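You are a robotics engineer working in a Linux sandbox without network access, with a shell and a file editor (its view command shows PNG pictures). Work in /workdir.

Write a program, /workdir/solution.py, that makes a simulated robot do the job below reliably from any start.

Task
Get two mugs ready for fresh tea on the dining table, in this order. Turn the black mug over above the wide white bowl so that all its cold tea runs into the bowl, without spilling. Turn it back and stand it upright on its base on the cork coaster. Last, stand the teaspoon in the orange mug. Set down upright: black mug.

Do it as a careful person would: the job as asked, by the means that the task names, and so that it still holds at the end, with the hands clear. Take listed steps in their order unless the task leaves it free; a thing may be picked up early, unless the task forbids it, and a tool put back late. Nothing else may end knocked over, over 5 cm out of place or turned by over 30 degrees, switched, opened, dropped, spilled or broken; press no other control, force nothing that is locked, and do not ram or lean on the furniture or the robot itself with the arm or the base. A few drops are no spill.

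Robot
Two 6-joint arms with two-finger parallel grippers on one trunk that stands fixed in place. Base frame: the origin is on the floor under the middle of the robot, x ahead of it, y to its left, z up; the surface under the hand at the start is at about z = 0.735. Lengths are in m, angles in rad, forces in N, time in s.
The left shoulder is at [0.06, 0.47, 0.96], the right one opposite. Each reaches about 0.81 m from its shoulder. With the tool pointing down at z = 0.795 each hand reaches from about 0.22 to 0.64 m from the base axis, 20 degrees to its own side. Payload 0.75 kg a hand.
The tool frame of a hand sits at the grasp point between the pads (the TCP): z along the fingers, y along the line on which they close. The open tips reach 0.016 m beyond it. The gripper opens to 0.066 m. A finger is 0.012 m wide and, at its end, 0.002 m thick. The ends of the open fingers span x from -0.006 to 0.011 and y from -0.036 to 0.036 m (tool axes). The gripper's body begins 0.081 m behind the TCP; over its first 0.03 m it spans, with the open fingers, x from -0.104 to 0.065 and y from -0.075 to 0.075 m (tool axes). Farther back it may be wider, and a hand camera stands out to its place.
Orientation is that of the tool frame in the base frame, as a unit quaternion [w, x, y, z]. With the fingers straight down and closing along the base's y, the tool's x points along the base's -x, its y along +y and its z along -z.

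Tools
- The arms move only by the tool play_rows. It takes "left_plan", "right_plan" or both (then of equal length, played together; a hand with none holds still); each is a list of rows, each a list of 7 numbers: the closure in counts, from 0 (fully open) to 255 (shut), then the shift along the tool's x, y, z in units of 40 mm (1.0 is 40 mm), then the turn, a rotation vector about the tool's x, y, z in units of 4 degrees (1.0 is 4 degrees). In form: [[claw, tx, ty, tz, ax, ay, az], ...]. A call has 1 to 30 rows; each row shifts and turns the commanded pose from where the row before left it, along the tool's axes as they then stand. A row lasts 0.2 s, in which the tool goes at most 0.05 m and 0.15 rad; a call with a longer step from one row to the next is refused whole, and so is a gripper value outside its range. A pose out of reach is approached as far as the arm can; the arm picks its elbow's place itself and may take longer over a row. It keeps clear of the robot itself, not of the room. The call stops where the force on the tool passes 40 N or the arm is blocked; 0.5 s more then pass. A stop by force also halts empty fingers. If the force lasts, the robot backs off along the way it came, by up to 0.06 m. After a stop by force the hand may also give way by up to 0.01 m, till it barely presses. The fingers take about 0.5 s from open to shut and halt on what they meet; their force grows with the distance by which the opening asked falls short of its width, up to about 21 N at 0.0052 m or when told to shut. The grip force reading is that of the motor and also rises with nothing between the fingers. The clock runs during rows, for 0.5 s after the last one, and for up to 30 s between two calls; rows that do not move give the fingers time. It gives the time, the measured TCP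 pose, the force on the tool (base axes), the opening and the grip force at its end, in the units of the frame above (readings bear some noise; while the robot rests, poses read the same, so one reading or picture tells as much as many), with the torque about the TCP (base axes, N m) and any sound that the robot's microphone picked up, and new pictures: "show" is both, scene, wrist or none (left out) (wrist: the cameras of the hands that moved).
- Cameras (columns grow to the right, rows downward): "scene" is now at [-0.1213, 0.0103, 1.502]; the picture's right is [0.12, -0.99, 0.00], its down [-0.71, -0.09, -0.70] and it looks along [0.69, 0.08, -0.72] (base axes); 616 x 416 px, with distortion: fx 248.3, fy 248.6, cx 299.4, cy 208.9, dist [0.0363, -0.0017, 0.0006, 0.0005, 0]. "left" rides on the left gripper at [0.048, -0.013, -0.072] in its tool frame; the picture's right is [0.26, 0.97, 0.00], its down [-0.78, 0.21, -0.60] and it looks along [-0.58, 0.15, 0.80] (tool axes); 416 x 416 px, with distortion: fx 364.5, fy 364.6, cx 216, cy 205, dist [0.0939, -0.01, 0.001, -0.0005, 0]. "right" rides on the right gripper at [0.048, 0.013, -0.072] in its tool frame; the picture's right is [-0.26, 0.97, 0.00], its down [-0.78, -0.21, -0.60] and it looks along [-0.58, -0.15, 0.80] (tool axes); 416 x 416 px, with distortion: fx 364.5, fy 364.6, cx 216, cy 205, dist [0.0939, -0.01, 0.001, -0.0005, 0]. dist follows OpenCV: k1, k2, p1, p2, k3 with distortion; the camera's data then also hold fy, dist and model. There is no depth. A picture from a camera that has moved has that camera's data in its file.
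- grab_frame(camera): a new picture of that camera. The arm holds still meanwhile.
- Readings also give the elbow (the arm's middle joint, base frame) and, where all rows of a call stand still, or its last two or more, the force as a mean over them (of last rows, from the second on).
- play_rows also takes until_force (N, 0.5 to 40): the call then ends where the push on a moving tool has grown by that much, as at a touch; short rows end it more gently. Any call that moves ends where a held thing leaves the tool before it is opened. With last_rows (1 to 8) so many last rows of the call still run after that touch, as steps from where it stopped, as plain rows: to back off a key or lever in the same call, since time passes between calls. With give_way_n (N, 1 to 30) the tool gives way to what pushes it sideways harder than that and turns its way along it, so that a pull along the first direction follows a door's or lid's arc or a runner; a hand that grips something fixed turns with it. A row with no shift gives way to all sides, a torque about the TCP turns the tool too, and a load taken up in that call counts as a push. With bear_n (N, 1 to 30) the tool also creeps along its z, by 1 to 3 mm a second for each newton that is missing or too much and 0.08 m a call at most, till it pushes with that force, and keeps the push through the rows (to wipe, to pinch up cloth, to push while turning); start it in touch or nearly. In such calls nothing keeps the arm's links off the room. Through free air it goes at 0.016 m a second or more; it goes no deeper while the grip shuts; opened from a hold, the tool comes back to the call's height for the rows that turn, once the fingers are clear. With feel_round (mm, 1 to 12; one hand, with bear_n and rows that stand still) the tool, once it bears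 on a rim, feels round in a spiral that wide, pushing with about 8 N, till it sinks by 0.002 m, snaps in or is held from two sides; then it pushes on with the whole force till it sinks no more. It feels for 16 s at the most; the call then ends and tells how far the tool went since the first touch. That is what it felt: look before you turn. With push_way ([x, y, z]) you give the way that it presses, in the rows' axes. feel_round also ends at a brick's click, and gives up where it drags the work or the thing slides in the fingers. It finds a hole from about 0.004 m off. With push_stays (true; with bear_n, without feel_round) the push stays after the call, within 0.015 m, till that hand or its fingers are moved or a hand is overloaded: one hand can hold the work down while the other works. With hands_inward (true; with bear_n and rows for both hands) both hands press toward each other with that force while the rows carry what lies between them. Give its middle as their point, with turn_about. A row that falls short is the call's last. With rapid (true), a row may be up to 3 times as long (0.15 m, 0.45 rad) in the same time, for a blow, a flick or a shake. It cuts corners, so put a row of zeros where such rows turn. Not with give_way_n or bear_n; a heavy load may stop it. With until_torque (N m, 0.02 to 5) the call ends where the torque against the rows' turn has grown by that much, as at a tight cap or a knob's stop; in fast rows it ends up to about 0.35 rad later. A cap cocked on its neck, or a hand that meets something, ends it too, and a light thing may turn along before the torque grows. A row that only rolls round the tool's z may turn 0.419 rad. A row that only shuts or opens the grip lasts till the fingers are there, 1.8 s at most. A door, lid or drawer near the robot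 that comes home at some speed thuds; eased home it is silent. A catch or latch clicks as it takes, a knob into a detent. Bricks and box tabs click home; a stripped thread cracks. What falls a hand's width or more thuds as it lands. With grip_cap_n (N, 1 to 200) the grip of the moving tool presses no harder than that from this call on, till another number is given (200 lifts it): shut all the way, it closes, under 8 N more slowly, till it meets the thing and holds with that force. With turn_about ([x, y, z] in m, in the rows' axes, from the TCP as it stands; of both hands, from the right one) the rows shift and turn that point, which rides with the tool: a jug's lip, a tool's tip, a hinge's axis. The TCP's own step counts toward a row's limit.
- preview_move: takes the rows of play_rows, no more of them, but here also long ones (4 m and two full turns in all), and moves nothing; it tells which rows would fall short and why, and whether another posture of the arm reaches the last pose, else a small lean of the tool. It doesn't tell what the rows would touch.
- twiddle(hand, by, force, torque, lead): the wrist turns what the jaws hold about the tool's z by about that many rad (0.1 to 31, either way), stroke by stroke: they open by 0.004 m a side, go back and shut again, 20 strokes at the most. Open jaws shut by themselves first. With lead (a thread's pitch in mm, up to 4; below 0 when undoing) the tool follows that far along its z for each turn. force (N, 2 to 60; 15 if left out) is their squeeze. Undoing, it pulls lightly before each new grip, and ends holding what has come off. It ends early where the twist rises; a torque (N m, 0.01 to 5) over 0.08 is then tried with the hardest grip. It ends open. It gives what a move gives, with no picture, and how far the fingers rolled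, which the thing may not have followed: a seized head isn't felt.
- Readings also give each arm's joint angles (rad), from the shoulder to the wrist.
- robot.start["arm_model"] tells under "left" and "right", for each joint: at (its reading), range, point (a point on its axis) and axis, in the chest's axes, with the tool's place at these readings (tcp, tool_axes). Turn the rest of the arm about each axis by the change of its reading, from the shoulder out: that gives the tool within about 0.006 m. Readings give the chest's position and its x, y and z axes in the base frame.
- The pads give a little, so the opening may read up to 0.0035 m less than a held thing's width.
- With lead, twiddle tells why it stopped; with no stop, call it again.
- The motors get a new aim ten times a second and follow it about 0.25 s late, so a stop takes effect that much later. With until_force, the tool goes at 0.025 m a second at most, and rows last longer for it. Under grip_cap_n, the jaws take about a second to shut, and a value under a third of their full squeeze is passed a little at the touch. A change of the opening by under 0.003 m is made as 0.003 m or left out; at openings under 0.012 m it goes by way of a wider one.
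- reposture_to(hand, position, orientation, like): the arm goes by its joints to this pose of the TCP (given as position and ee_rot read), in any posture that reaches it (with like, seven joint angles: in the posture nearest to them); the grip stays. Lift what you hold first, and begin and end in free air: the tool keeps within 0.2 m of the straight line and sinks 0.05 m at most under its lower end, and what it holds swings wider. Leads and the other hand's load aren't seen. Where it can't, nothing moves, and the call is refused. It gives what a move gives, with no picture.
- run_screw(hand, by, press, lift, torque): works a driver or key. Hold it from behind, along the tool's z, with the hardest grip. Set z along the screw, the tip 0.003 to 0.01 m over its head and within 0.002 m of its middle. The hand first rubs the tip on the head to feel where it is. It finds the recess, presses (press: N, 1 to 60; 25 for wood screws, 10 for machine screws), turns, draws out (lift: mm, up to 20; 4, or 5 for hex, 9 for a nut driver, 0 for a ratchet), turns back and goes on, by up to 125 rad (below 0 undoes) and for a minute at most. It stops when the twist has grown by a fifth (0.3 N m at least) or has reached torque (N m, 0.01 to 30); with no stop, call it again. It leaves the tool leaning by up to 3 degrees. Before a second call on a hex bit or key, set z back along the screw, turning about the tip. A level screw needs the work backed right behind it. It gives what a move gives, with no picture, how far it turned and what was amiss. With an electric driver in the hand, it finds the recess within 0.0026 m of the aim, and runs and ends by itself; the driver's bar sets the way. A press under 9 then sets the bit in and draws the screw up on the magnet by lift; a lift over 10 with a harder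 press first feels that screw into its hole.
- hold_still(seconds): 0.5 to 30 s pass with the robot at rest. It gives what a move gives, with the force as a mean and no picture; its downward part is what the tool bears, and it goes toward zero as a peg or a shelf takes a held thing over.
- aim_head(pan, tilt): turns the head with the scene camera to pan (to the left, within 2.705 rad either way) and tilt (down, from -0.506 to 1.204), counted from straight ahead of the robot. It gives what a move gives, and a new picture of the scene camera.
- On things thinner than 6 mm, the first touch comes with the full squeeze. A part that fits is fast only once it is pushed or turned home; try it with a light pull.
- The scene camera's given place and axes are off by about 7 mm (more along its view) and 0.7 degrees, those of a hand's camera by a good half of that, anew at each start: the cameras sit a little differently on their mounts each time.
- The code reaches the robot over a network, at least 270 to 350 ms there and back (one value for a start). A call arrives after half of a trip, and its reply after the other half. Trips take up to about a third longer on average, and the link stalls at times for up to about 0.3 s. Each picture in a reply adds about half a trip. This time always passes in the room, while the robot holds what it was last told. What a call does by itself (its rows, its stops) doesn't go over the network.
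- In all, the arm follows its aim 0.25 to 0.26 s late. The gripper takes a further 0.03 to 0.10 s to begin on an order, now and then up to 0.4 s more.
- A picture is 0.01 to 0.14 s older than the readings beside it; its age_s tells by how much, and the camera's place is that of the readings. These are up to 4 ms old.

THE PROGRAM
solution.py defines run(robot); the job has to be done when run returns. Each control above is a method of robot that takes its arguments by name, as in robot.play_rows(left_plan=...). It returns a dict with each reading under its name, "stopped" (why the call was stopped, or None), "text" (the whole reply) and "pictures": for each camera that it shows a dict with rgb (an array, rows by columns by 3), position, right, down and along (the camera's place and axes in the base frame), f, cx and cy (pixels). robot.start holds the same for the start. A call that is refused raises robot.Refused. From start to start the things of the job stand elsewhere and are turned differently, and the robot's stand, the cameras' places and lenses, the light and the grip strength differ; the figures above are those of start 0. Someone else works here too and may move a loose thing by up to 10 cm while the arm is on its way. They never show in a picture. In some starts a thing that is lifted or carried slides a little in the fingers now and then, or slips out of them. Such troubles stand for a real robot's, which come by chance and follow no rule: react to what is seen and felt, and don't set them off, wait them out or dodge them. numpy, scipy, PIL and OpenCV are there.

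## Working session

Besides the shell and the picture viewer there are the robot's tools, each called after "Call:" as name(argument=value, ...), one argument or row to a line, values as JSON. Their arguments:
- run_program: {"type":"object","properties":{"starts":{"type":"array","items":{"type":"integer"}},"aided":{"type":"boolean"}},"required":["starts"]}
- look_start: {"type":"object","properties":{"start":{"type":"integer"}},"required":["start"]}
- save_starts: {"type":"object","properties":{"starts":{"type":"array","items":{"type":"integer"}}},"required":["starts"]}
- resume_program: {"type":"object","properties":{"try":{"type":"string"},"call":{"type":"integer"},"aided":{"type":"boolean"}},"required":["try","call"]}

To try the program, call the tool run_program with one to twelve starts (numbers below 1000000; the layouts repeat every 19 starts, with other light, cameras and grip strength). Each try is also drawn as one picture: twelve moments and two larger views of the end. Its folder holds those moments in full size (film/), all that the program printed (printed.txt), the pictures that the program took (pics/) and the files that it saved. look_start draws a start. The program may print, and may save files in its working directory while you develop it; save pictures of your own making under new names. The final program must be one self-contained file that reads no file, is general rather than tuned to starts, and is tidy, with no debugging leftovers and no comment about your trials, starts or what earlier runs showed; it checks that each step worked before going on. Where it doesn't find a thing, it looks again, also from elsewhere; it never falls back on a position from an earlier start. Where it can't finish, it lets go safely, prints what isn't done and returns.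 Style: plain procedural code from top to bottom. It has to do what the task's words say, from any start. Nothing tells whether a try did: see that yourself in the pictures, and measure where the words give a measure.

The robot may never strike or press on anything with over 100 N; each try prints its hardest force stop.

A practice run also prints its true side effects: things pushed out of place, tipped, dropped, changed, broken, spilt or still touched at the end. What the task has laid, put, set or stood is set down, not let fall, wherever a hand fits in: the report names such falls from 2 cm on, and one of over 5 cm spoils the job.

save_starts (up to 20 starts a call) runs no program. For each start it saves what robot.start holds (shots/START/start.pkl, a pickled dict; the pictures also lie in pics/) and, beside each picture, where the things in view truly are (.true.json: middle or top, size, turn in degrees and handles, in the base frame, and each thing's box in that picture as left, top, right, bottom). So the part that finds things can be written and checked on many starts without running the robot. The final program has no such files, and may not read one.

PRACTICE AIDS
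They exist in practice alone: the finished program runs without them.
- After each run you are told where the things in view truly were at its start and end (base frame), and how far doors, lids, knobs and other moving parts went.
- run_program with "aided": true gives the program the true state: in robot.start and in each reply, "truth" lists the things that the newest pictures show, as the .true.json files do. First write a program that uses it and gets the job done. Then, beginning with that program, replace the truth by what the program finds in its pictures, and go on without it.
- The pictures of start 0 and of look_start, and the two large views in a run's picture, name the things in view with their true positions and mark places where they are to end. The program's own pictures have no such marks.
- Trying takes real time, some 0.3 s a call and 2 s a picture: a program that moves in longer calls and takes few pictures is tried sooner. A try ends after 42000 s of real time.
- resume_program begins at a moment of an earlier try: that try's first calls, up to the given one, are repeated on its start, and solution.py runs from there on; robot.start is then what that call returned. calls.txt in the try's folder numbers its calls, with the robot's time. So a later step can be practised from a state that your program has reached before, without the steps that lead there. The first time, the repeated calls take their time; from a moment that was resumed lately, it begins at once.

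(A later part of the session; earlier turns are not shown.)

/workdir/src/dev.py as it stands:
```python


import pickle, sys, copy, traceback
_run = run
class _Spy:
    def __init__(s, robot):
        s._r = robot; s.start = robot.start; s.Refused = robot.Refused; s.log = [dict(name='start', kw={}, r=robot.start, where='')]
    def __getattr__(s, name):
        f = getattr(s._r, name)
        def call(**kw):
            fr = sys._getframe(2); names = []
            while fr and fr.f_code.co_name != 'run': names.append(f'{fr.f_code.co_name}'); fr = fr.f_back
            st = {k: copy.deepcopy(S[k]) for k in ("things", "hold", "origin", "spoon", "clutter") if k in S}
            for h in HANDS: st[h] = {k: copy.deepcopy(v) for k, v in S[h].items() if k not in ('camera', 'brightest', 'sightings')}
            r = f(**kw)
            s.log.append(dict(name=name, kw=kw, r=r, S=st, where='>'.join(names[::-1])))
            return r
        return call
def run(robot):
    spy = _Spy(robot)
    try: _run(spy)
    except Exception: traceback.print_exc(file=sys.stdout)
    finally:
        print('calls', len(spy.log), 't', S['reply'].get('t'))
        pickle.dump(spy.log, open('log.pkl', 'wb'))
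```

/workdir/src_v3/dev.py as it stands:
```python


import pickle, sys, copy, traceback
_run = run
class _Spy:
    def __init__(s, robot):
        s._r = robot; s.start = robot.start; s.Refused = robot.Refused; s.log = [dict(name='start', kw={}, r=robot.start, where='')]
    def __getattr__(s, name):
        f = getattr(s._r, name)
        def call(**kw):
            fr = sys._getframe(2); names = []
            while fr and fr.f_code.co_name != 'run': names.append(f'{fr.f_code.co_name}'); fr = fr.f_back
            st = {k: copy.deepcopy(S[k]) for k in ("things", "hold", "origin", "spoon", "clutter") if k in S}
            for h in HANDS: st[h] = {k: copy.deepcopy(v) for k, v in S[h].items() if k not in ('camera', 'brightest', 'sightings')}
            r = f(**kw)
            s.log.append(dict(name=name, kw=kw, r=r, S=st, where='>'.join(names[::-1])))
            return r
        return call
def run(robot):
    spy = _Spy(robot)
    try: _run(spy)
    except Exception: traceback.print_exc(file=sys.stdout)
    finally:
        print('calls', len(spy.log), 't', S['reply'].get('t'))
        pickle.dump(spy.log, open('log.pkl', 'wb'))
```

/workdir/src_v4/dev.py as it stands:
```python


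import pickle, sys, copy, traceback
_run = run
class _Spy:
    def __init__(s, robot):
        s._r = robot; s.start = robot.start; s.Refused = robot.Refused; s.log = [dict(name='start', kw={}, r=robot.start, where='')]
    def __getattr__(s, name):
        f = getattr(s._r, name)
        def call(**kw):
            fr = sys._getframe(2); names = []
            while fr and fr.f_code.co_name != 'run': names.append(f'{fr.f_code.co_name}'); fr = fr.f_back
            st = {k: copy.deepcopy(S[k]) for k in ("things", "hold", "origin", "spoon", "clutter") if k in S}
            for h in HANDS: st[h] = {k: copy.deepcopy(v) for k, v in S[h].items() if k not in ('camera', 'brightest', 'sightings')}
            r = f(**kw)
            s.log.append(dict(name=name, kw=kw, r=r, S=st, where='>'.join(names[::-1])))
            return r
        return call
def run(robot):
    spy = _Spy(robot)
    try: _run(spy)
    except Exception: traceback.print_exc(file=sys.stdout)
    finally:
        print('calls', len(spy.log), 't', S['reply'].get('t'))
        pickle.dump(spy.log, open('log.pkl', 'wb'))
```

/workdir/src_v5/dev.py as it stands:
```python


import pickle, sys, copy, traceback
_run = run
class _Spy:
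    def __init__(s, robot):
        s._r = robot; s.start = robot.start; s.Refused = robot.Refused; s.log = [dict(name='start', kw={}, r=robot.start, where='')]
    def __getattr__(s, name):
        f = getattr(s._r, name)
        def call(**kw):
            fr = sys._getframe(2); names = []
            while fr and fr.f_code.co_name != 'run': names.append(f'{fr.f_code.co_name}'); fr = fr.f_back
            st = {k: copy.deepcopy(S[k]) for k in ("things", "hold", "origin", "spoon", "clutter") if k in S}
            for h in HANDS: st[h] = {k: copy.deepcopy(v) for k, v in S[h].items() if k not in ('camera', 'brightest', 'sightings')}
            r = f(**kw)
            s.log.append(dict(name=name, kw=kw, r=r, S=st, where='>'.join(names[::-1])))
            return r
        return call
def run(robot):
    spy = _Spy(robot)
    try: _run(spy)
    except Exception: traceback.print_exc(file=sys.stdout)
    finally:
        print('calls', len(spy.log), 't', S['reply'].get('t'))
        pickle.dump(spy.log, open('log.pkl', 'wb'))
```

Call:
run_program(
  starts=[2000,2001,2002,2003,2004,2005,2006,2007,2008,2009],
)

```text
start 2000: the program ran to its end; ended at 540 s after 269 calls; force stops 0; side effects: none; picture: runs/021_start2000/film.png
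truly, at the start (base frame, m): coffee mug middle [0.349, 0.066, 0.781], turned 157.0 degrees; noodle bowl middle [0.593, 0.056, 0.773], turned 176.0 degrees; cork coaster middle [0.485, 0.294, 0.738], turned -132.0 degrees; teaspoon middle [0.443, -0.298, 0.74], turned 163.0 degrees; autumn mug middle [0.625, -0.234, 0.788], turned -170.0 degrees; oilcloth clip middle [0.282, -0.38, 0.723], turned 90.0 degrees
truly, at the end (base frame, m): coffee mug middle [0.468, 0.285, 0.787], turned -167.0 degrees; noodle bowl middle [0.593, 0.056, 0.773], turned 176.0 degrees; cork coaster middle [0.486, 0.294, 0.738], turned -132.0 degrees; teaspoon middle [0.441, -0.317, 0.74], turned 166.0 degrees; autumn mug middle [0.625, -0.234, 0.788], turned -170.0 degrees; plastic tub middle [0.495, -0.51, 0.805], turned 90.0 degrees; oilcloth clip middle [0.282, -0.38, 0.723], turned 90.0 degrees; plastic box lid middle [0.675, -0.425, 0.988], turned 130.0 degrees
Trouble: the teaspoon is out of sight
Trouble: the teaspoon is out of sight
Trouble: the teaspoon is out of sight
Trouble: the teaspoon is out of sight
Trouble: the teaspoon is out of sight
Trouble: the teaspoon is out of sight
Trouble: the teaspoon is out of sight
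Trouble: the teaspoon is out of sight
Not done: stand the teaspoon in the orange mug

start 2001: the program ran to its end; ended at 698 s after 321 calls; force stops 0; side effects: none; picture: runs/021_start2001/film.png
truly, at the start (base frame, m): coffee mug middle [0.415, 0.151, 0.781], turned 43.0 degrees; noodle bowl middle [0.448, -0.071, 0.773], turned -88.0 degrees; cork coaster middle [0.565, 0.315, 0.738], turned -67.0 degrees; teaspoon middle [0.414, -0.41, 0.74], turned -40.0 degrees; autumn mug middle [0.515, -0.256, 0.788], turned 173.0 degrees
truly, at the end (base frame, m): coffee mug middle [0.551, 0.327, 0.787], turned 129.0 degrees; noodle bowl middle [0.448, -0.071, 0.773], turned -88.0 degrees; cork coaster middle [0.564, 0.315, 0.738], turned -67.0 degrees; teaspoon middle [0.463, -0.441, 0.74], turned -42.0 degrees; autumn mug middle [0.515, -0.256, 0.788], turned 173.0 degrees; oilcloth clip middle [0.282, -0.43, 0.723], turned 90.0 degrees; plastic tub middle [0.495, -0.56, 0.805], turned 90.0 degrees; plastic box lid middle [0.675, -0.475, 0.988], turned 130.0 degrees
Trouble: the teaspoon is out of sight
Trouble: the teaspoon was not found
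Trouble: the teaspoon was not found
Trouble: the teaspoon was not found
Trouble: the teaspoon was not found
Trouble: the teaspoon was not found
Trouble: the teaspoon was not found
Trouble: the teaspoon was not found
Not done: stand the teaspoon in the orange mug

start 2002: the program ran to its end; ended at 196 s after 102 calls; force stops 0; side effects: none; picture: runs/021_start2002/film.png
truly, at the start (base frame, m): coffee mug middle [0.311, 0.125, 0.781], turned 106.0 degrees; noodle bowl middle [0.498, 0.035, 0.773], turned 0.0 degrees; cork coaster middle [0.63, 0.262, 0.738], turned 176.0 degrees; teaspoon middle [0.353, -0.274, 0.74], turned -56.0 degrees; autumn mug middle [0.537, -0.208, 0.788], turned -164.0 degrees; plastic box lid middle [0.625, -0.425, 0.988], turned 130.0 degrees; oilcloth clip middle [0.232, -0.38, 0.723], turned 90.0 degrees
truly, at the end (base frame, m): coffee mug middle [0.613, 0.267, 0.787], turned 163.0 degrees; noodle bowl middle [0.498, 0.035, 0.773], turned 0.0 degrees; cork coaster middle [0.63, 0.262, 0.738], turned 176.0 degrees; teaspoon middle [0.569, -0.21, 0.802], turned 46.0 degrees; autumn mug middle [0.537, -0.208, 0.788], turned -164.0 degrees; plastic box lid middle [0.625, -0.425, 0.988], turned 130.0 degrees; plastic tub middle [0.445, -0.51, 0.805], turned 90.0 degrees; oilcloth clip middle [0.232, -0.38, 0.723], turned 90.0 degrees
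The job is done.

start 2003: the program ran to its end; ended at 196 s after 102 calls; force stops 0; side effects: none; picture: runs/021_start2003/film.png
truly, at the start (base frame, m): coffee mug middle [0.401, 0.169, 0.781], turned 74.0 degrees; noodle bowl middle [0.509, -0.017, 0.773], turned 171.0 degrees; cork coaster middle [0.554, 0.176, 0.738], turned -116.0 degrees; teaspoon middle [0.301, -0.324, 0.74], turned -164.0 degrees; autumn mug middle [0.604, -0.2, 0.788], turned -148.0 degrees; plastic box lid middle [0.625, -0.425, 0.988], turned 130.0 degrees; oilcloth clip middle [0.232, -0.38, 0.723], turned 90.0 degrees; plastic tub middle [0.445, -0.51, 0.805], turned 90.0 degrees
truly, at the end (base frame, m): coffee mug middle [0.543, 0.185, 0.787], turned 112.0 degrees; noodle bowl middle [0.509, -0.017, 0.773], turned 171.0 degrees; cork coaster middle [0.554, 0.175, 0.738], turned -116.0 degrees; teaspoon middle [0.631, -0.194, 0.8], turned 79.0 degrees; autumn mug middle [0.604, -0.2, 0.788], turned -148.0 degrees; plastic box lid middle [0.625, -0.425, 0.988], turned 130.0 degrees; plastic tub middle [0.445, -0.51, 0.805], turned 90.0 degrees; oilcloth clip middle [0.232, -0.38, 0.723], turned 90.0 degrees
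The job is done.

start 2004: the program ran to its end; ended at 361 s after 198 calls; force stops 0; side effects: none; picture: runs/021_start2004/film.png
truly, at the start (base frame, m): coffee mug middle [0.385, 0.17, 0.781], turned 132.0 degrees; noodle bowl middle [0.422, -0.028, 0.773], turned -71.0 degrees; cork coaster middle [0.553, 0.162, 0.738], turned -62.0 degrees; teaspoon middle [0.458, -0.283, 0.74], turned -17.0 degrees; autumn mug middle [0.615, -0.208, 0.788], turned 113.0 degrees; plastic box lid middle [0.625, -0.425, 0.988], turned 130.0 degrees; oilcloth clip middle [0.232, -0.38, 0.723], turned 90.0 degrees
truly, at the end (base frame, m): coffee mug middle [0.529, 0.166, 0.787], turned 148.0 degrees; noodle bowl middle [0.422, -0.028, 0.773], turned -71.0 degrees; cork coaster middle [0.554, 0.161, 0.738], turned -62.0 degrees; teaspoon middle [0.64, -0.224, 0.803], turned 85.0 degrees; autumn mug middle [0.615, -0.208, 0.788], turned 113.0 degrees; plastic box lid middle [0.625, -0.425, 0.988], turned 130.0 degrees; plastic tub middle [0.445, -0.51, 0.805], turned 90.0 degrees; oilcloth clip middle [0.232, -0.38, 0.723], turned 90.0 degrees
Trouble: the right arm was stopped (stopped in row 2 (left hand): the held thing left the tool; the commanded pose is now the measured one)
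Trouble: the right arm was stopped (stopped in row 5 (right hand): the held thing left the tool; the commanded pose is now the measured one)
The job is done.

start 2005: the program ran to its end; ended at 200 s after 104 calls; force stops 0; side effects: none; picture: runs/021_start2005/film.png
truly, at the start (base frame, m): coffee mug middle [0.327, 0.149, 0.781], turned -150.0 degrees; noodle bowl middle [0.537, -0.02, 0.773], turned 26.0 degrees; cork coaster middle [0.53, 0.204, 0.738], turned -59.0 degrees; teaspoon middle [0.298, -0.297, 0.74], turned -167.0 degrees; autumn mug middle [0.558, -0.231, 0.788], turned -72.0 degrees; oilcloth clip middle [0.232, -0.38, 0.723], turned 90.0 degrees; plastic box lid middle [0.625, -0.425, 0.988], turned 130.0 degrees
truly, at the end (base frame, m): coffee mug middle [0.535, 0.184, 0.787], turned -72.0 degrees; noodle bowl middle [0.537, -0.02, 0.773], turned 26.0 degrees; cork coaster middle [0.532, 0.203, 0.738], turned -59.0 degrees; teaspoon middle [0.564, -0.229, 0.805], turned 50.0 degrees; autumn mug middle [0.558, -0.231, 0.788], turned -72.0 degrees; plastic box lid middle [0.625, -0.425, 0.988], turned 130.0 degrees; plastic tub middle [0.445, -0.51, 0.805], turned 90.0 degrees; oilcloth clip middle [0.232, -0.38, 0.723], turned 90.0 degrees
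The job is done.

start 2006: the program ran to its end; ended at 644 s after 291 calls; force stops 0; side effects: none; picture: runs/021_start2006/film.png
truly, at the start (base frame, m): coffee mug middle [0.399, 0.207, 0.781], turned -73.0 degrees; noodle bowl middle [0.412, 0.005, 0.773], turned 80.0 degrees; cork coaster middle [0.665, 0.261, 0.738], turned 25.0 degrees; teaspoon middle [0.395, -0.279, 0.74], turned 3.0 degrees; autumn mug middle [0.577, -0.236, 0.788], turned 24.0 degrees; plastic box lid middle [0.625, -0.425, 0.988], turned 130.0 degrees; oilcloth clip middle [0.232, -0.38, 0.723], turned 90.0 degrees
truly, at the end (base frame, m): coffee mug middle [0.674, 0.245, 0.787], turned -31.0 degrees; noodle bowl middle [0.412, 0.005, 0.773], turned 80.0 degrees; cork coaster middle [0.664, 0.261, 0.738], turned 26.0 degrees; teaspoon middle [0.399, -0.383, 0.74], turned 7.0 degrees; autumn mug middle [0.577, -0.236, 0.788], turned 24.0 degrees; plastic box lid middle [0.625, -0.425, 0.988], turned 130.0 degrees; plastic tub middle [0.445, -0.51, 0.805], turned 90.0 degrees; oilcloth clip middle [0.232, -0.38, 0.723], turned 90.0 degrees
Trouble: the right arm was stopped (stopped in row 9 (right hand): the held thing left the tool; the commanded pose is now the measured one)
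Trouble: the teaspoon is out of sight
Trouble: the teaspoon is out of sight
Trouble: the teaspoon is out of sight
Trouble: the teaspoon is out of sight
Trouble: the teaspoon is out of sight
Trouble: the teaspoon is out of sight
Trouble: the teaspoon is out of sight
Not done: stand the teaspoon in the orange mug

start 2007: the program ran to its end; ended at 207 s after 107 calls; force stops 0; side effects: none; picture: runs/021_start2007/film.png
truly, at the start (base frame, m): coffee mug middle [0.357, 0.145, 0.781], turned -110.0 degrees; noodle bowl middle [0.551, -0.001, 0.773], turned -79.0 degrees; cork coaster middle [0.508, 0.393, 0.738], turned 173.0 degrees; teaspoon middle [0.318, -0.136, 0.74], turned 94.0 degrees; autumn mug middle [0.588, -0.239, 0.788], turned -130.0 degrees; oilcloth clip middle [0.232, -0.33, 0.723], turned 90.0 degrees
truly, at the end (base frame, m): coffee mug middle [0.517, 0.374, 0.787], turned -53.0 degrees; noodle bowl middle [0.551, -0.001, 0.773], turned -79.0 degrees; cork coaster middle [0.509, 0.393, 0.738], turned 173.0 degrees; teaspoon middle [0.613, -0.231, 0.802], turned 69.0 degrees; autumn mug middle [0.588, -0.239, 0.788], turned -130.0 degrees; plastic tub middle [0.445, -0.46, 0.805], turned 90.0 degrees; plastic box lid middle [0.625, -0.375, 0.988], turned 130.0 degrees; oilcloth clip middle [0.232, -0.33, 0.723], turned 90.0 degrees
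The job is done.

start 2008: the program ran to its end; ended at 338 s after 188 calls; force stops 0; side effects: none; picture: runs/021_start2008/film.png
truly, at the start (base frame, m): coffee mug middle [0.331, 0.179, 0.781], turned -34.0 degrees; noodle bowl middle [0.472, -0.022, 0.773], turned 15.0 degrees; cork coaster middle [0.625, 0.295, 0.738], turned -86.0 degrees; teaspoon middle [0.338, -0.287, 0.74], turned 67.0 degrees; autumn mug middle [0.566, -0.228, 0.788], turned -12.0 degrees
truly, at the end (base frame, m): coffee mug middle [0.61, 0.299, 0.787], turned 142.0 degrees; noodle bowl middle [0.472, -0.022, 0.773], turned 15.0 degrees; cork coaster middle [0.623, 0.293, 0.738], turned -85.0 degrees; teaspoon middle [0.563, -0.231, 0.802], turned 65.0 degrees; autumn mug middle [0.566, -0.228, 0.788], turned -12.0 degrees; plastic tub middle [0.445, -0.51, 0.805], turned 90.0 degrees; plastic box lid middle [0.625, -0.425, 0.988], turned 130.0 degrees; oilcloth clip middle [0.232, -0.38, 0.723], turned 90.0 degrees
The job is done.

start 2009: the program ran to its end; ended at 393 s after 242 calls; force stops 0; side effects: mug tipped; mug was dropped, not set down; picture: runs/021_start2009/film.png
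truly, at the start (base frame, m): coffee mug middle [0.425, 0.186, 0.781], turned -148.0 degrees; noodle bowl middle [0.46, -0.028, 0.773], turned 167.0 degrees; cork coaster middle [0.626, 0.309, 0.738], turned 117.0 degrees; teaspoon middle [0.404, -0.244, 0.74], turned 153.0 degrees; autumn mug middle [0.625, -0.242, 0.788], turned 14.0 degrees; plastic box lid middle [0.625, -0.425, 0.988], turned 130.0 degrees; oilcloth clip middle [0.232, -0.38, 0.723], turned 90.0 degrees
truly, at the end (base frame, m): coffee mug middle [0.46, -0.034, 0.777], turned 5.0 degrees; noodle bowl middle [0.458, -0.032, 0.773], turned 162.0 degrees; cork coaster middle [0.626, 0.309, 0.738], turned 117.0 degrees; teaspoon middle [0.404, -0.244, 0.74], turned 153.0 degrees; autumn mug middle [0.625, -0.242, 0.788], turned 14.0 degrees; plastic box lid middle [0.625, -0.425, 0.988], turned 130.0 degrees; plastic tub middle [0.445, -0.51, 0.805], turned 90.0 degrees; oilcloth clip middle [0.232, -0.38, 0.723], turned 90.0 degrees
Trouble: the left arm was stopped (stopped in row 7 (left hand): the held thing left the tool; the commanded pose is now the measured one)
Trouble: the black mug was not found
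Trouble: the black mug was not found
Trouble: the black mug was not found
Trouble: the black mug was not found
Trouble: the black mug was not found
Trouble: the black mug was not found
Trouble: the black mug was not found
Not done: empty the black mug into the bowl; stand the black mug on the coaster; stand the teaspoon in the orange mug
```

```bash
cd /workdir; ls; cat mk.sh; wc -l src/*.py; ls runs | tail -30
```

```text
calls.pkl
d1.py
d2.py
e1.py
e2.py
e3.py
e4.py
e5.py
ed.py
final_v1.py
hold.py
layouts.pkl
lib0.py
lib1.py
mk.sh
mkviews.py
mont.py
p1.py
p2.py
p3.py
p4.py
p5.py
p6.py
p7.py
pics
plot.py
runs
sg.pkl
shots
show.py
solution.py
sp.py
src
src_v1
src_v2
src_v3
src_v4
src_v5
start0
sum32.py
t1.py
t10.py
t11.py
t12.py
t13.py
t14.py
t15.py
t16.py
t17.py
t18.py
t19.py
t2.py
t20.py
t21.py
t22.py
t23.py
t24.py
t25.py
t26.py
t27.py
t28.py
t29.py
t3.py
t30.py
t31.py
t32.py
t33.py
t34.py
t35.py
t36.py
t37.py
t38.py
t39.py
t4.py
t40.py
t41.py
t42.py
t43.py
t44.py
t45.py
t46.py
t47.py
t48.py
t49.py
t5.py
t50.py
t51.py
t52.py
t53.py
t54.py
t55.py
t56.py
t57.py
t58.py
t59.py
t6.py
t60.py
t61.py
t62.py
t63.py
t64.py
t65.py
t66.py
t7.py
t8.py
t9.py
tmp.png
tru.py
v
views
vis0.py
vw.py
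mkdev() { cat src/{a,b,c,d,e}.py src/dev.py > solution.py; }
mkfinal() { cat src/{a,b,c,d,e}.py > solution.py; }
  357 src/a.py
  227 src/b.py
  204 src/c.py
  319 src/d.py
   25 src/dev.py
  198 src/e.py
   23 src/faultA.py
   13 src/faultB.py
 1366 total
015_start9
016_start10
016_start12
016_start13
016_start14
016_start15
016_start16
016_start17
016_start18
017_start0
017_start12
017_start16
017_start2
018_start13
018_start17
018_start5
018_start6
019_start10
019_start7
020_start4
021_start2000
021_start2001
021_start2002
021_start2003
021_start2004
021_start2005
021_start2006
021_start2007
021_start2008
021_start2009
```

```bash
cd /workdir; cat src/a.py
```

```text
"""Empty the black mug into the bowl, stand it on the coaster, stand the teaspoon in the orange mug.

The squares of the tablecloth serve as a calibration target: every picture is aligned to them, and
the hand cameras' true places give the offsets of the arms' joint readings. The left hand pinches
the black mug by its rim; the right hand takes the teaspoon by the end of its handle. While one
hand works, the other one watches with its camera.
"""
import cv2
import numpy as np
from scipy import ndimage
from scipy.optimize import least_squares
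from scipy.spatial.transform import Rotation

rad = np.radians

# The things on the table (m): radius and height of the round ones, and half the length of the teaspoon.
TABLE = 0.735
SQUARE = 0.06
SIZE = {"black mug": (0.039, 0.092), "orange mug": (0.043, 0.105), "bowl": (0.088, 0.076), "coaster": (0.047, 0.006),
        "tub": (0.062, 0.14)}
SPOON_HALF = 0.069
WORK_AREA = (0.22, 0.78, -0.6, 0.54)

# The arms: shoulder, sense of the rolling joints, links, joint ranges and the play that friction leaves.
HANDS = ("left", "right")
OTHER = {"left": "right", "right": "left"}
SHOULDER = {"left": np.array([0.06, 0.47, 0.96]), "right": np.array([0.06, -0.47, 0.96])}
SENSE = {"left": -1, "right": 1}
UPPER_ARM, FOREARM, HAND, CRANK = 0.3059, 0.3, 0.1997, 0.1974
LOWEST = np.array([-3.054, -1.815, 0.035, -3.054, -1.8326, -3.054])
HIGHEST = np.array([3.054, 1.2217, 3.1067, 3.054, 2.199, 3.054])
PLAY = rad([0.15, 1.15, 0.5, 0.45, 0.45, 0.45])
EASY_REACH = 0.54
FINGERTIP = np.array([0.0025, 0.0, 0.016])
UP = np.array([0.0, 0.0, 1.0])
NOTHING = np.zeros((0, 4))

# What the program knows so far; run() fills it.
S = {}


# ---------------------------------------------------------------- geometry of the arms

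def rot_y(angle):
    c, s = np.cos(angle), np.sin(angle)
    return np.array([[c, 0, s], [0, 1, 0], [-s, 0, c]])


def rot_z(angle):
    c, s = np.cos(angle), np.sin(angle)
    return np.array([[c, -s, 0], [s, c, 0], [0, 0, 1]])


def to_vector(R):
    return Rotation.from_matrix(R).as_rotvec()


def to_matrix(vector):
    return Rotation.from_rotvec(vector).as_matrix()


def wrap(angle):
    return (angle + np.pi) % (2 * np.pi) - np.pi


def heading(angle):
    return np.array([np.cos(angle), np.sin(angle), 0.0])


def tool_axes(azimuth, pitch, roll=0.0):
    """The tool points along azimuth and pitch below level; with a roll of pi its camera is on top."""
    return rot_z(azimuth) @ rot_y(np.pi / 2 + pitch) @ rot_z(roll)


def arm_points(hand, q):
    """Elbow, wrist and tool axes at the joint angles q."""
    s = SENSE[hand]
    turn = rot_z(s * q[0])
    elbow = SHOULDER[hand] + turn @ rot_y(q[1] + CRANK)[:, 2] * UPPER_ARM
    fore = turn @ rot_y(q[1] + q[2])
    return elbow, elbow + fore[:, 2] * FOREARM, fore @ rot_z(s * q[3]) @ rot_y(q[4]) @ rot_z(s * q[5])


def forward(hand, q):
    _, wrist, R = arm_points(hand, q)
    return wrist + R[:, 2] * HAND, R


def inverse(hand, p, R):
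    """Joint angles for a pose, with the wrist bent forward. Beyond reach, the arm is stretched toward it."""
    s = SENSE[hand]
    w = p - R[:, 2] * HAND - SHOULDER[hand]
    azimuth, slope = np.arctan2(w[1], w[0]), np.arctan2(np.hypot(w[0], w[1]), w[2])
    d = np.clip(np.linalg.norm(w), 0.05, UPPER_ARM + FOREARM - 0.004)
    upper = slope - np.arccos((UPPER_ARM ** 2 + d * d - FOREARM ** 2) / (2 * UPPER_ARM * d))
    fore = slope + np.arccos((FOREARM ** 2 + d * d - UPPER_ARM ** 2) / (2 * FOREARM * d))
    M = (rot_z(azimuth) @ rot_y(fore)).T @ R
    return np.array([s * azimuth, upper - CRANK, fore - upper + CRANK, s * np.arctan2(M[1, 2], M[0, 2]),
                     np.arccos(np.clip(M[2, 2], -1, 1)), s * np.arctan2(M[2, 1], -M[2, 0])])


def hand_balls(width):
    """Spheres (x, y, z, radius in the tool frame) that cover the fingers (the first eight) and the gripper."""
    fingers = [[0.0025, s * (width / 2 + y), z, r] for y, z, r in
               ((0.001, 0.011, 0.007), (0.006, -0.004, 0.011), (0.013, -0.026, 0.017), (0.02, -0.055, 0.023)) for s in (-1, 1)]
    rail = [[0, y, -0.098, 0.026] for y in (-0.05, -0.017, 0.017, 0.05)]
    cameras = [[0.045, 0, -0.088, 0.028], [-0.055, 0, -0.105, 0.022], [-0.088, 0, -0.105, 0.028]]
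    return np.array(fingers + rail + cameras + [[0, 0, z, 0.04] for z in (-0.135, -0.17, -0.2)])


def placed(balls, p, R):
    return np.c_[p + balls[:, :3] @ R.T, balls[:, 3]]


def call(control, **arguments):
    S["reply"] = {**S["reply"], "pictures": {}, **getattr(S["robot"], control)(**arguments)}


def joints(hand):
    """The joint angles as they truly are: the readings with their offsets."""
    return np.delete(np.array(S["reply"][hand + "_joint angles"]), 2) + S[hand]["offset"]


def pose(hand):
    p, R = forward(hand, joints(hand))
    return p + S[hand]["shift"], R


def joints_for(hand, p, R):
    return inverse(hand, p - S[hand]["shift"], R)


def read_pose(hand):
    w, x, y, z = S["reply"][hand + "_ee_rot"]
    return np.array(S["reply"][hand + "_position"]), Rotation.from_quat([x, y, z, w]).as_matrix()


def opening(hand):
    return S["reply"][hand + "_grip_width"]


# ---------------------------------------------------------------- cameras and their calibration

def camera_of(picture):
    return dict(picture, position=np.array(picture["position"]),
                axes=np.stack([picture["right"], picture["down"], picture["along"]], 1))


def project(cam, points):
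    """Pixel (column, row) of points in space."""
    c = (points - cam["position"]) @ cam["axes"]
    depth = np.maximum(c[..., 2], 1e-3)
    x, y = c[..., 0] / depth, c[..., 1] / depth
    k1, k2, p1, p2, _ = cam["dist"]
    r2 = np.minimum(x * x + y * y, 4)
    gain = 1 + k1 * r2 + k2 * r2 * r2
    return np.stack([cam["cx"] - 0.5 + cam["f"] * (x * gain + 2 * p1 * x * y + p2 * (r2 + 2 * x * x)),
                     cam["cy"] - 0.5 + cam["fy"] * (y * gain + p1 * (r2 + 2 * y * y) + 2 * p2 * x * y)], -1)


def sample(cam, image, points):
    """The values of an image at a 2-D array of points in space; zero outside the picture."""
    uv = np.clip(project(cam, points), -9, 2000).astype(np.float32)
    return cv2.remap(image, uv[..., 0], uv[..., 1], cv2.INTER_LINEAR)


def plane(area, z, step):
    x, y = np.meshgrid(np.arange(area[0], area[1], step), np.arange(area[2], area[3], step), indexing="ij")
    return np.stack([x, y, np.full_like(x, z)], -1)


def cloth_corners(cam):
    """Rays to the corners of the cloth's squares, and which of the two diagonals is white at each."""
    step, area = 0.002, (0.05, 1.05, -0.7, 0.7)
    points = plane(area, TABLE, step)
    rgb = sample(cam, cam["rgb"].astype(np.float32), points)
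    rays = points - cam["position"]
    usable = (rgb[..., 0] > 45) & (-rays[..., 2] > 0.33 * np.linalg.norm(rays, axis=-1))
    pale = cv2.blur((rgb[..., 1] + rgb[..., 2] + 10) / (2 * rgb[..., 0] + 10), (5, 5))
    a, b, c, d = [np.roll(pale, shift, (0, 1)) for shift in ((4, 4), (-4, -4), (4, -4), (-4, 4))]
    first, second = np.minimum(a, b) - np.maximum(c, d), np.minimum(c, d) - np.maximum(a, b)
    score = np.maximum(first, second) - 0.5 * np.maximum(abs(a - b), abs(c - d))
    score = cv2.GaussianBlur(score * cv2.erode(usable.astype(np.uint8), np.ones((13, 13))), (0, 0), 1)
    i, j = np.nonzero((score > 0.1) & (score == cv2.dilate(score, np.ones((15, 15)))))
    if len(i) == 0:
        return np.zeros((0, 3)), np.zeros(0)
    rough = np.stack([j, i], 1).astype(np.float32)
    fine = cv2.cornerSubPix(cv2.GaussianBlur(rgb[..., 1], (0, 0), 0.8), rough[:, None].copy(), (5, 5), (-1, -1), (3, 30, 0.01))[:, 0]
    keep = np.linalg.norm(fine - rough, axis=1) < 2.5
    rays = np.c_[area[0] + fine[:, 1] * step, area[2] + fine[:, 0] * step, np.full(len(i), TABLE)] - cam["position"]
    return (rays / np.linalg.norm(rays, axis=1, keepdims=True))[keep], np.where(first[i, j] > second[i, j], 1, -1)[keep]


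def align_to_cloth(cam, span):
    """The camera, turned (by up to span degrees) and shifted so that it sees the squares where they are, or None."""
    rays, signs = cloth_corners(cam)
    if len(rays) < 6:
        return None
    steps = rad(np.arange(-span, span + 0.1))
    turns = np.stack(np.meshgrid(steps, steps, steps), -1).reshape(-1, 3)
    turned = np.einsum("nij,kj->nki", to_matrix(turns), rays)
    slopes = turned[..., :2] / -turned[..., 2:]
    diagonals = np.stack([slopes[..., 0] + slopes[..., 1], slopes[..., 0] - slopes[..., 1]])
    lifts = np.linspace(-0.016, 0.016, 5)
    waves = np.array([(signs * np.exp(1j * np.pi * diagonals * (cam["position"][2] + lift - TABLE) / SQUARE)).sum(-1) for lift in lifts])
    i, k = np.unravel_index(abs(waves).sum(1).argmax(), (len(lifts), len(turns)))
    u, v = np.angle(waves[i, :, k]) * SQUARE / np.pi
    corner = cam["position"][:2] + np.array([u + v, u - v]) / 2
    origin = S.setdefault("origin", corner)
    e = origin - corner
    u, v = wrap(np.array([e[0] + e[1], e[0] - e[1]]) * np.pi / SQUARE) * SQUARE / np.pi
    x = np.r_[turns[k], (u + v) / 2, (u - v) / 2, lifts[i]]
    for tolerance in (0.012, 0.006, 0.004):
        d, c = rays @ to_matrix(x[:3]).T, cam["position"] + x[3:]
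        hits = c[:2] + d[:, :2] * (TABLE - c[2]) / d[:, 2:] - origin
        cells = np.round(hits / SQUARE)
        good = (np.linalg.norm(hits - cells * SQUARE, axis=1) < tolerance) & ((cells.sum(1) % 2 == 0) == (signs > 0))
        if good.sum() < max(6, 0.6 * len(rays)):
            return None
        corners = np.c_[origin + cells[good] * SQUARE, np.full(good.sum(), TABLE)]

        def misfit(x):
            d = corners - cam["position"] - x[3:]
            d /= np.linalg.norm(d, axis=1, keepdims=True)
            return np.r_[(d - rays[good] @ to_matrix(x[:3]).T).ravel() * cam["f"], x[3:] / 0.05]

        x = least_squares(misfit, x, loss="soft_l1", f_scale=0.3).x
    return dict(cam, position=cam["position"] + x[3:], axes=to_matrix(x[:3]) @ cam["axes"], corners=good.sum())


def fit_mount(hand):
    """Find where the hand's camera sits, from the outline of the open fingers in its pictures."""
    arm = S[hand]
    points, normals = [], []
    for s in (-1, 1):
        for back in np.linspace(0.003, 0.03, 8):
            points += [[-0.0031 - 0.182 * back, s * 0.0336, 0.016 - back],
                       [0.0084 + 0.145 * back, s * (0.032 + 0.667 * back), 0.016 - back]]
            normals += [[-1, 0, 0.182], [0, s, 0.667]]
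        points += [[x, s * 0.0328, 0.016] for x in np.linspace(-0.001, 0.0064, 4)]
        normals += [[0, 0, 1]] * 4
    points, normals = np.array(points), np.array(normals)
    image = cv2.GaussianBlur(np.log(arm["brightest"] + 25), (0, 0), 1)
    best = np.zeros(3)
    for step, count, gap in ((0.002, 9, 0.002), (0.0007, 3, 0.0008), (0.0002, 4, 0.0005)):
        steps = np.arange(-count, count + 1) * step
        shifts = best + np.stack(np.meshgrid(steps, steps, steps), -1).reshape(-1, 3)
        outside, inside = [sample(arm["camera"], image, points + s * gap * normals - shifts[:, None]) for s in (1, -1)]
        best = shifts[np.clip((outside - inside) * (inside > 3), -0.3, 0.8).mean(1).argmax()]
    arm["mount"] = arm["camera"]["position"] + best


def fit_arm(hand):
    """Find the joints' offsets and the shift of the base that explain where the hand's camera was seen to be."""
    arm = S[hand]
    spread = np.r_[rad([1, 0.4, 0.4, 4, 3, 4]), 0.012, 0.012, 0.003, rad([0.4, 0.4, 0.4])]

    def misfit(x):
        errors = [x / spread]
        for q, cam in arm["sightings"]:
            p, R = forward(hand, q + x[:6])
            seen = cam["axes"] @ arm["camera"]["axes"].T
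            weight = min(1, np.sqrt(cam["corners"] / 20))
            errors.append(weight * (p + x[6:9] + seen @ arm["mount"] - cam["position"]) / 0.001)
            errors.append(weight * (to_vector(R.T @ seen) - x[9:]) / rad(0.25))
        return np.concatenate(errors)

    x = least_squares(misfit, np.r_[arm["offset"], arm["shift"], 0, 0, 0], x_scale=spread, loss="soft_l1", f_scale=2).x
    arm["offset"], arm["shift"] = x[:6], x[6:9]


def arm_balls(hand):
    """Spheres that cover an arm and its gripper."""
    elbow, wrist, _ = arm_points(hand, joints(hand))
    links = [np.r_[end + t * (elbow - end), 0.04] for end in (SHOULDER[hand], wrist) for t in np.linspace(0, 1, 8)]
    return np.r_[placed(hand_balls(opening(hand)), *pose(hand)), links]


def clear_of(cam, balls):
    """An image that is 0 where one of the spheres shows, and 1 elsewhere."""
    clear = np.ones(cam["rgb"].shape[:2], np.float32)
    for ball in balls:
        depth = (ball[:3] - cam["position"]) @ cam["axes"][:, 2]
        column, row = project(cam, ball[:3])
        if depth > 0.02 and max(abs(column), abs(row)) < 2000:
            cv2.circle(clear, (round(column), round(row)), round(cam["f"] * ball[3] / depth), 0, -1)
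    return clear


def make_view(cam, balls):
    """A picture's colours in terms that hold in any light, without the robot (given as spheres) and what it holds."""
    clear = clear_of(cam, balls)
    seen = clear * clear_of(cam, np.concatenate([placed(S[hand]["load"], *pose(hand)) for hand in HANDS]))
    rgb = cam["rgb"].astype(np.float32)
    points = plane(WORK_AREA, TABLE, 0.01)
    colours = sample(cam, rgb * seen[..., None], points)[whiteness(points) > 0.99]
    colours = colours[colours[:, 1] > 0.5 * np.percentile(colours[:, 1], 99.5)]
    rgb = rgb / (np.median(colours, 0) if len(colours) > 10 else np.percentile(rgb, 85, (0, 1)) + 1)
    r, g, b = rgb.transpose(2, 0, 1)
    features = np.dstack([np.log(np.clip(r, 0.2, 1.5)), (r - g) / (r + 0.1), (g - b) / (r + 0.1), np.ones_like(r)])
    return dict(cam, clear=clear, features=(features * seen[..., None]).astype(np.float32))


def whiteness(points):
    """How white the bare cloth is at points of the table: 1 on a white square, 0 on a red one."""
    wave = np.clip(np.sin(np.pi * (points[..., :2] - S["origin"]) / SQUARE) * SQUARE / np.pi / 0.003, -1, 1)
    return 0.5 + 0.5 * wave[..., 0] * wave[..., 1]


def picture_of(name):
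    """The newest picture of a camera: the one in the last reply, or else a new one."""
    if name not in S["reply"].get("pictures", {}):
        call("grab_frame", camera=name)
    return camera_of(S["reply"]["pictures"][name])


def scene_view():
    cam = picture_of("scene")
    return make_view(align_to_cloth(cam, 3) or cam, np.r_[arm_balls("left"), arm_balls("right")])


def wrist_view(hand):
    """The hand camera's view. With open fingers, it also improves the calibration of that arm."""
    arm = S[hand]
    cam = picture_of(hand)
    is_open = opening(hand) > 0.0645
    if is_open:
        arm["brightest"] = np.maximum(arm["brightest"], cam["rgb"][..., 0].astype(np.float32))
        fit_mount(hand)
    p, R = pose(hand)
    cam = dict(cam, position=p + R @ arm["mount"], axes=R @ arm["camera"]["axes"])
    aligned = align_to_cloth(cam, 3 if len(arm["sightings"]) > 1 else 8) if is_open else None
    if aligned:
        q = joints(hand) - arm["offset"]
        arm["sightings"] = [old for old in arm["sightings"] if abs(old[0] - q).max() > 0.01] + [(q, aligned)]
        fit_arm(hand)
        cam = aligned
        R = cam["axes"] @ arm["camera"]["axes"].T
        p = cam["position"] - R @ arm["mount"]
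    return make_view(cam, np.r_[placed(hand_balls(opening(hand))[:8], p, R), arm_balls(OTHER[hand])])


def both_views(hand):
    return [wrist_view(hand), scene_view()]


def begin(robot):
    S.clear()
    S.update(robot=robot, reply=robot.start, things={})
    for hand in HANDS:
        p, R = read_pose(hand)
        cam = camera_of(robot.start["pictures"][hand])
        cam.update(position=R.T @ (cam["position"] - p), axes=R.T @ cam["axes"])
        S[hand] = dict(camera=cam, mount=cam["position"], brightest=np.float32(0), sightings=[], offset=np.zeros(6),
                       shift=np.zeros(3), aim=(p, R), claw=0, sag=np.zeros(6), lean=np.zeros(6), load=NOTHING)
```

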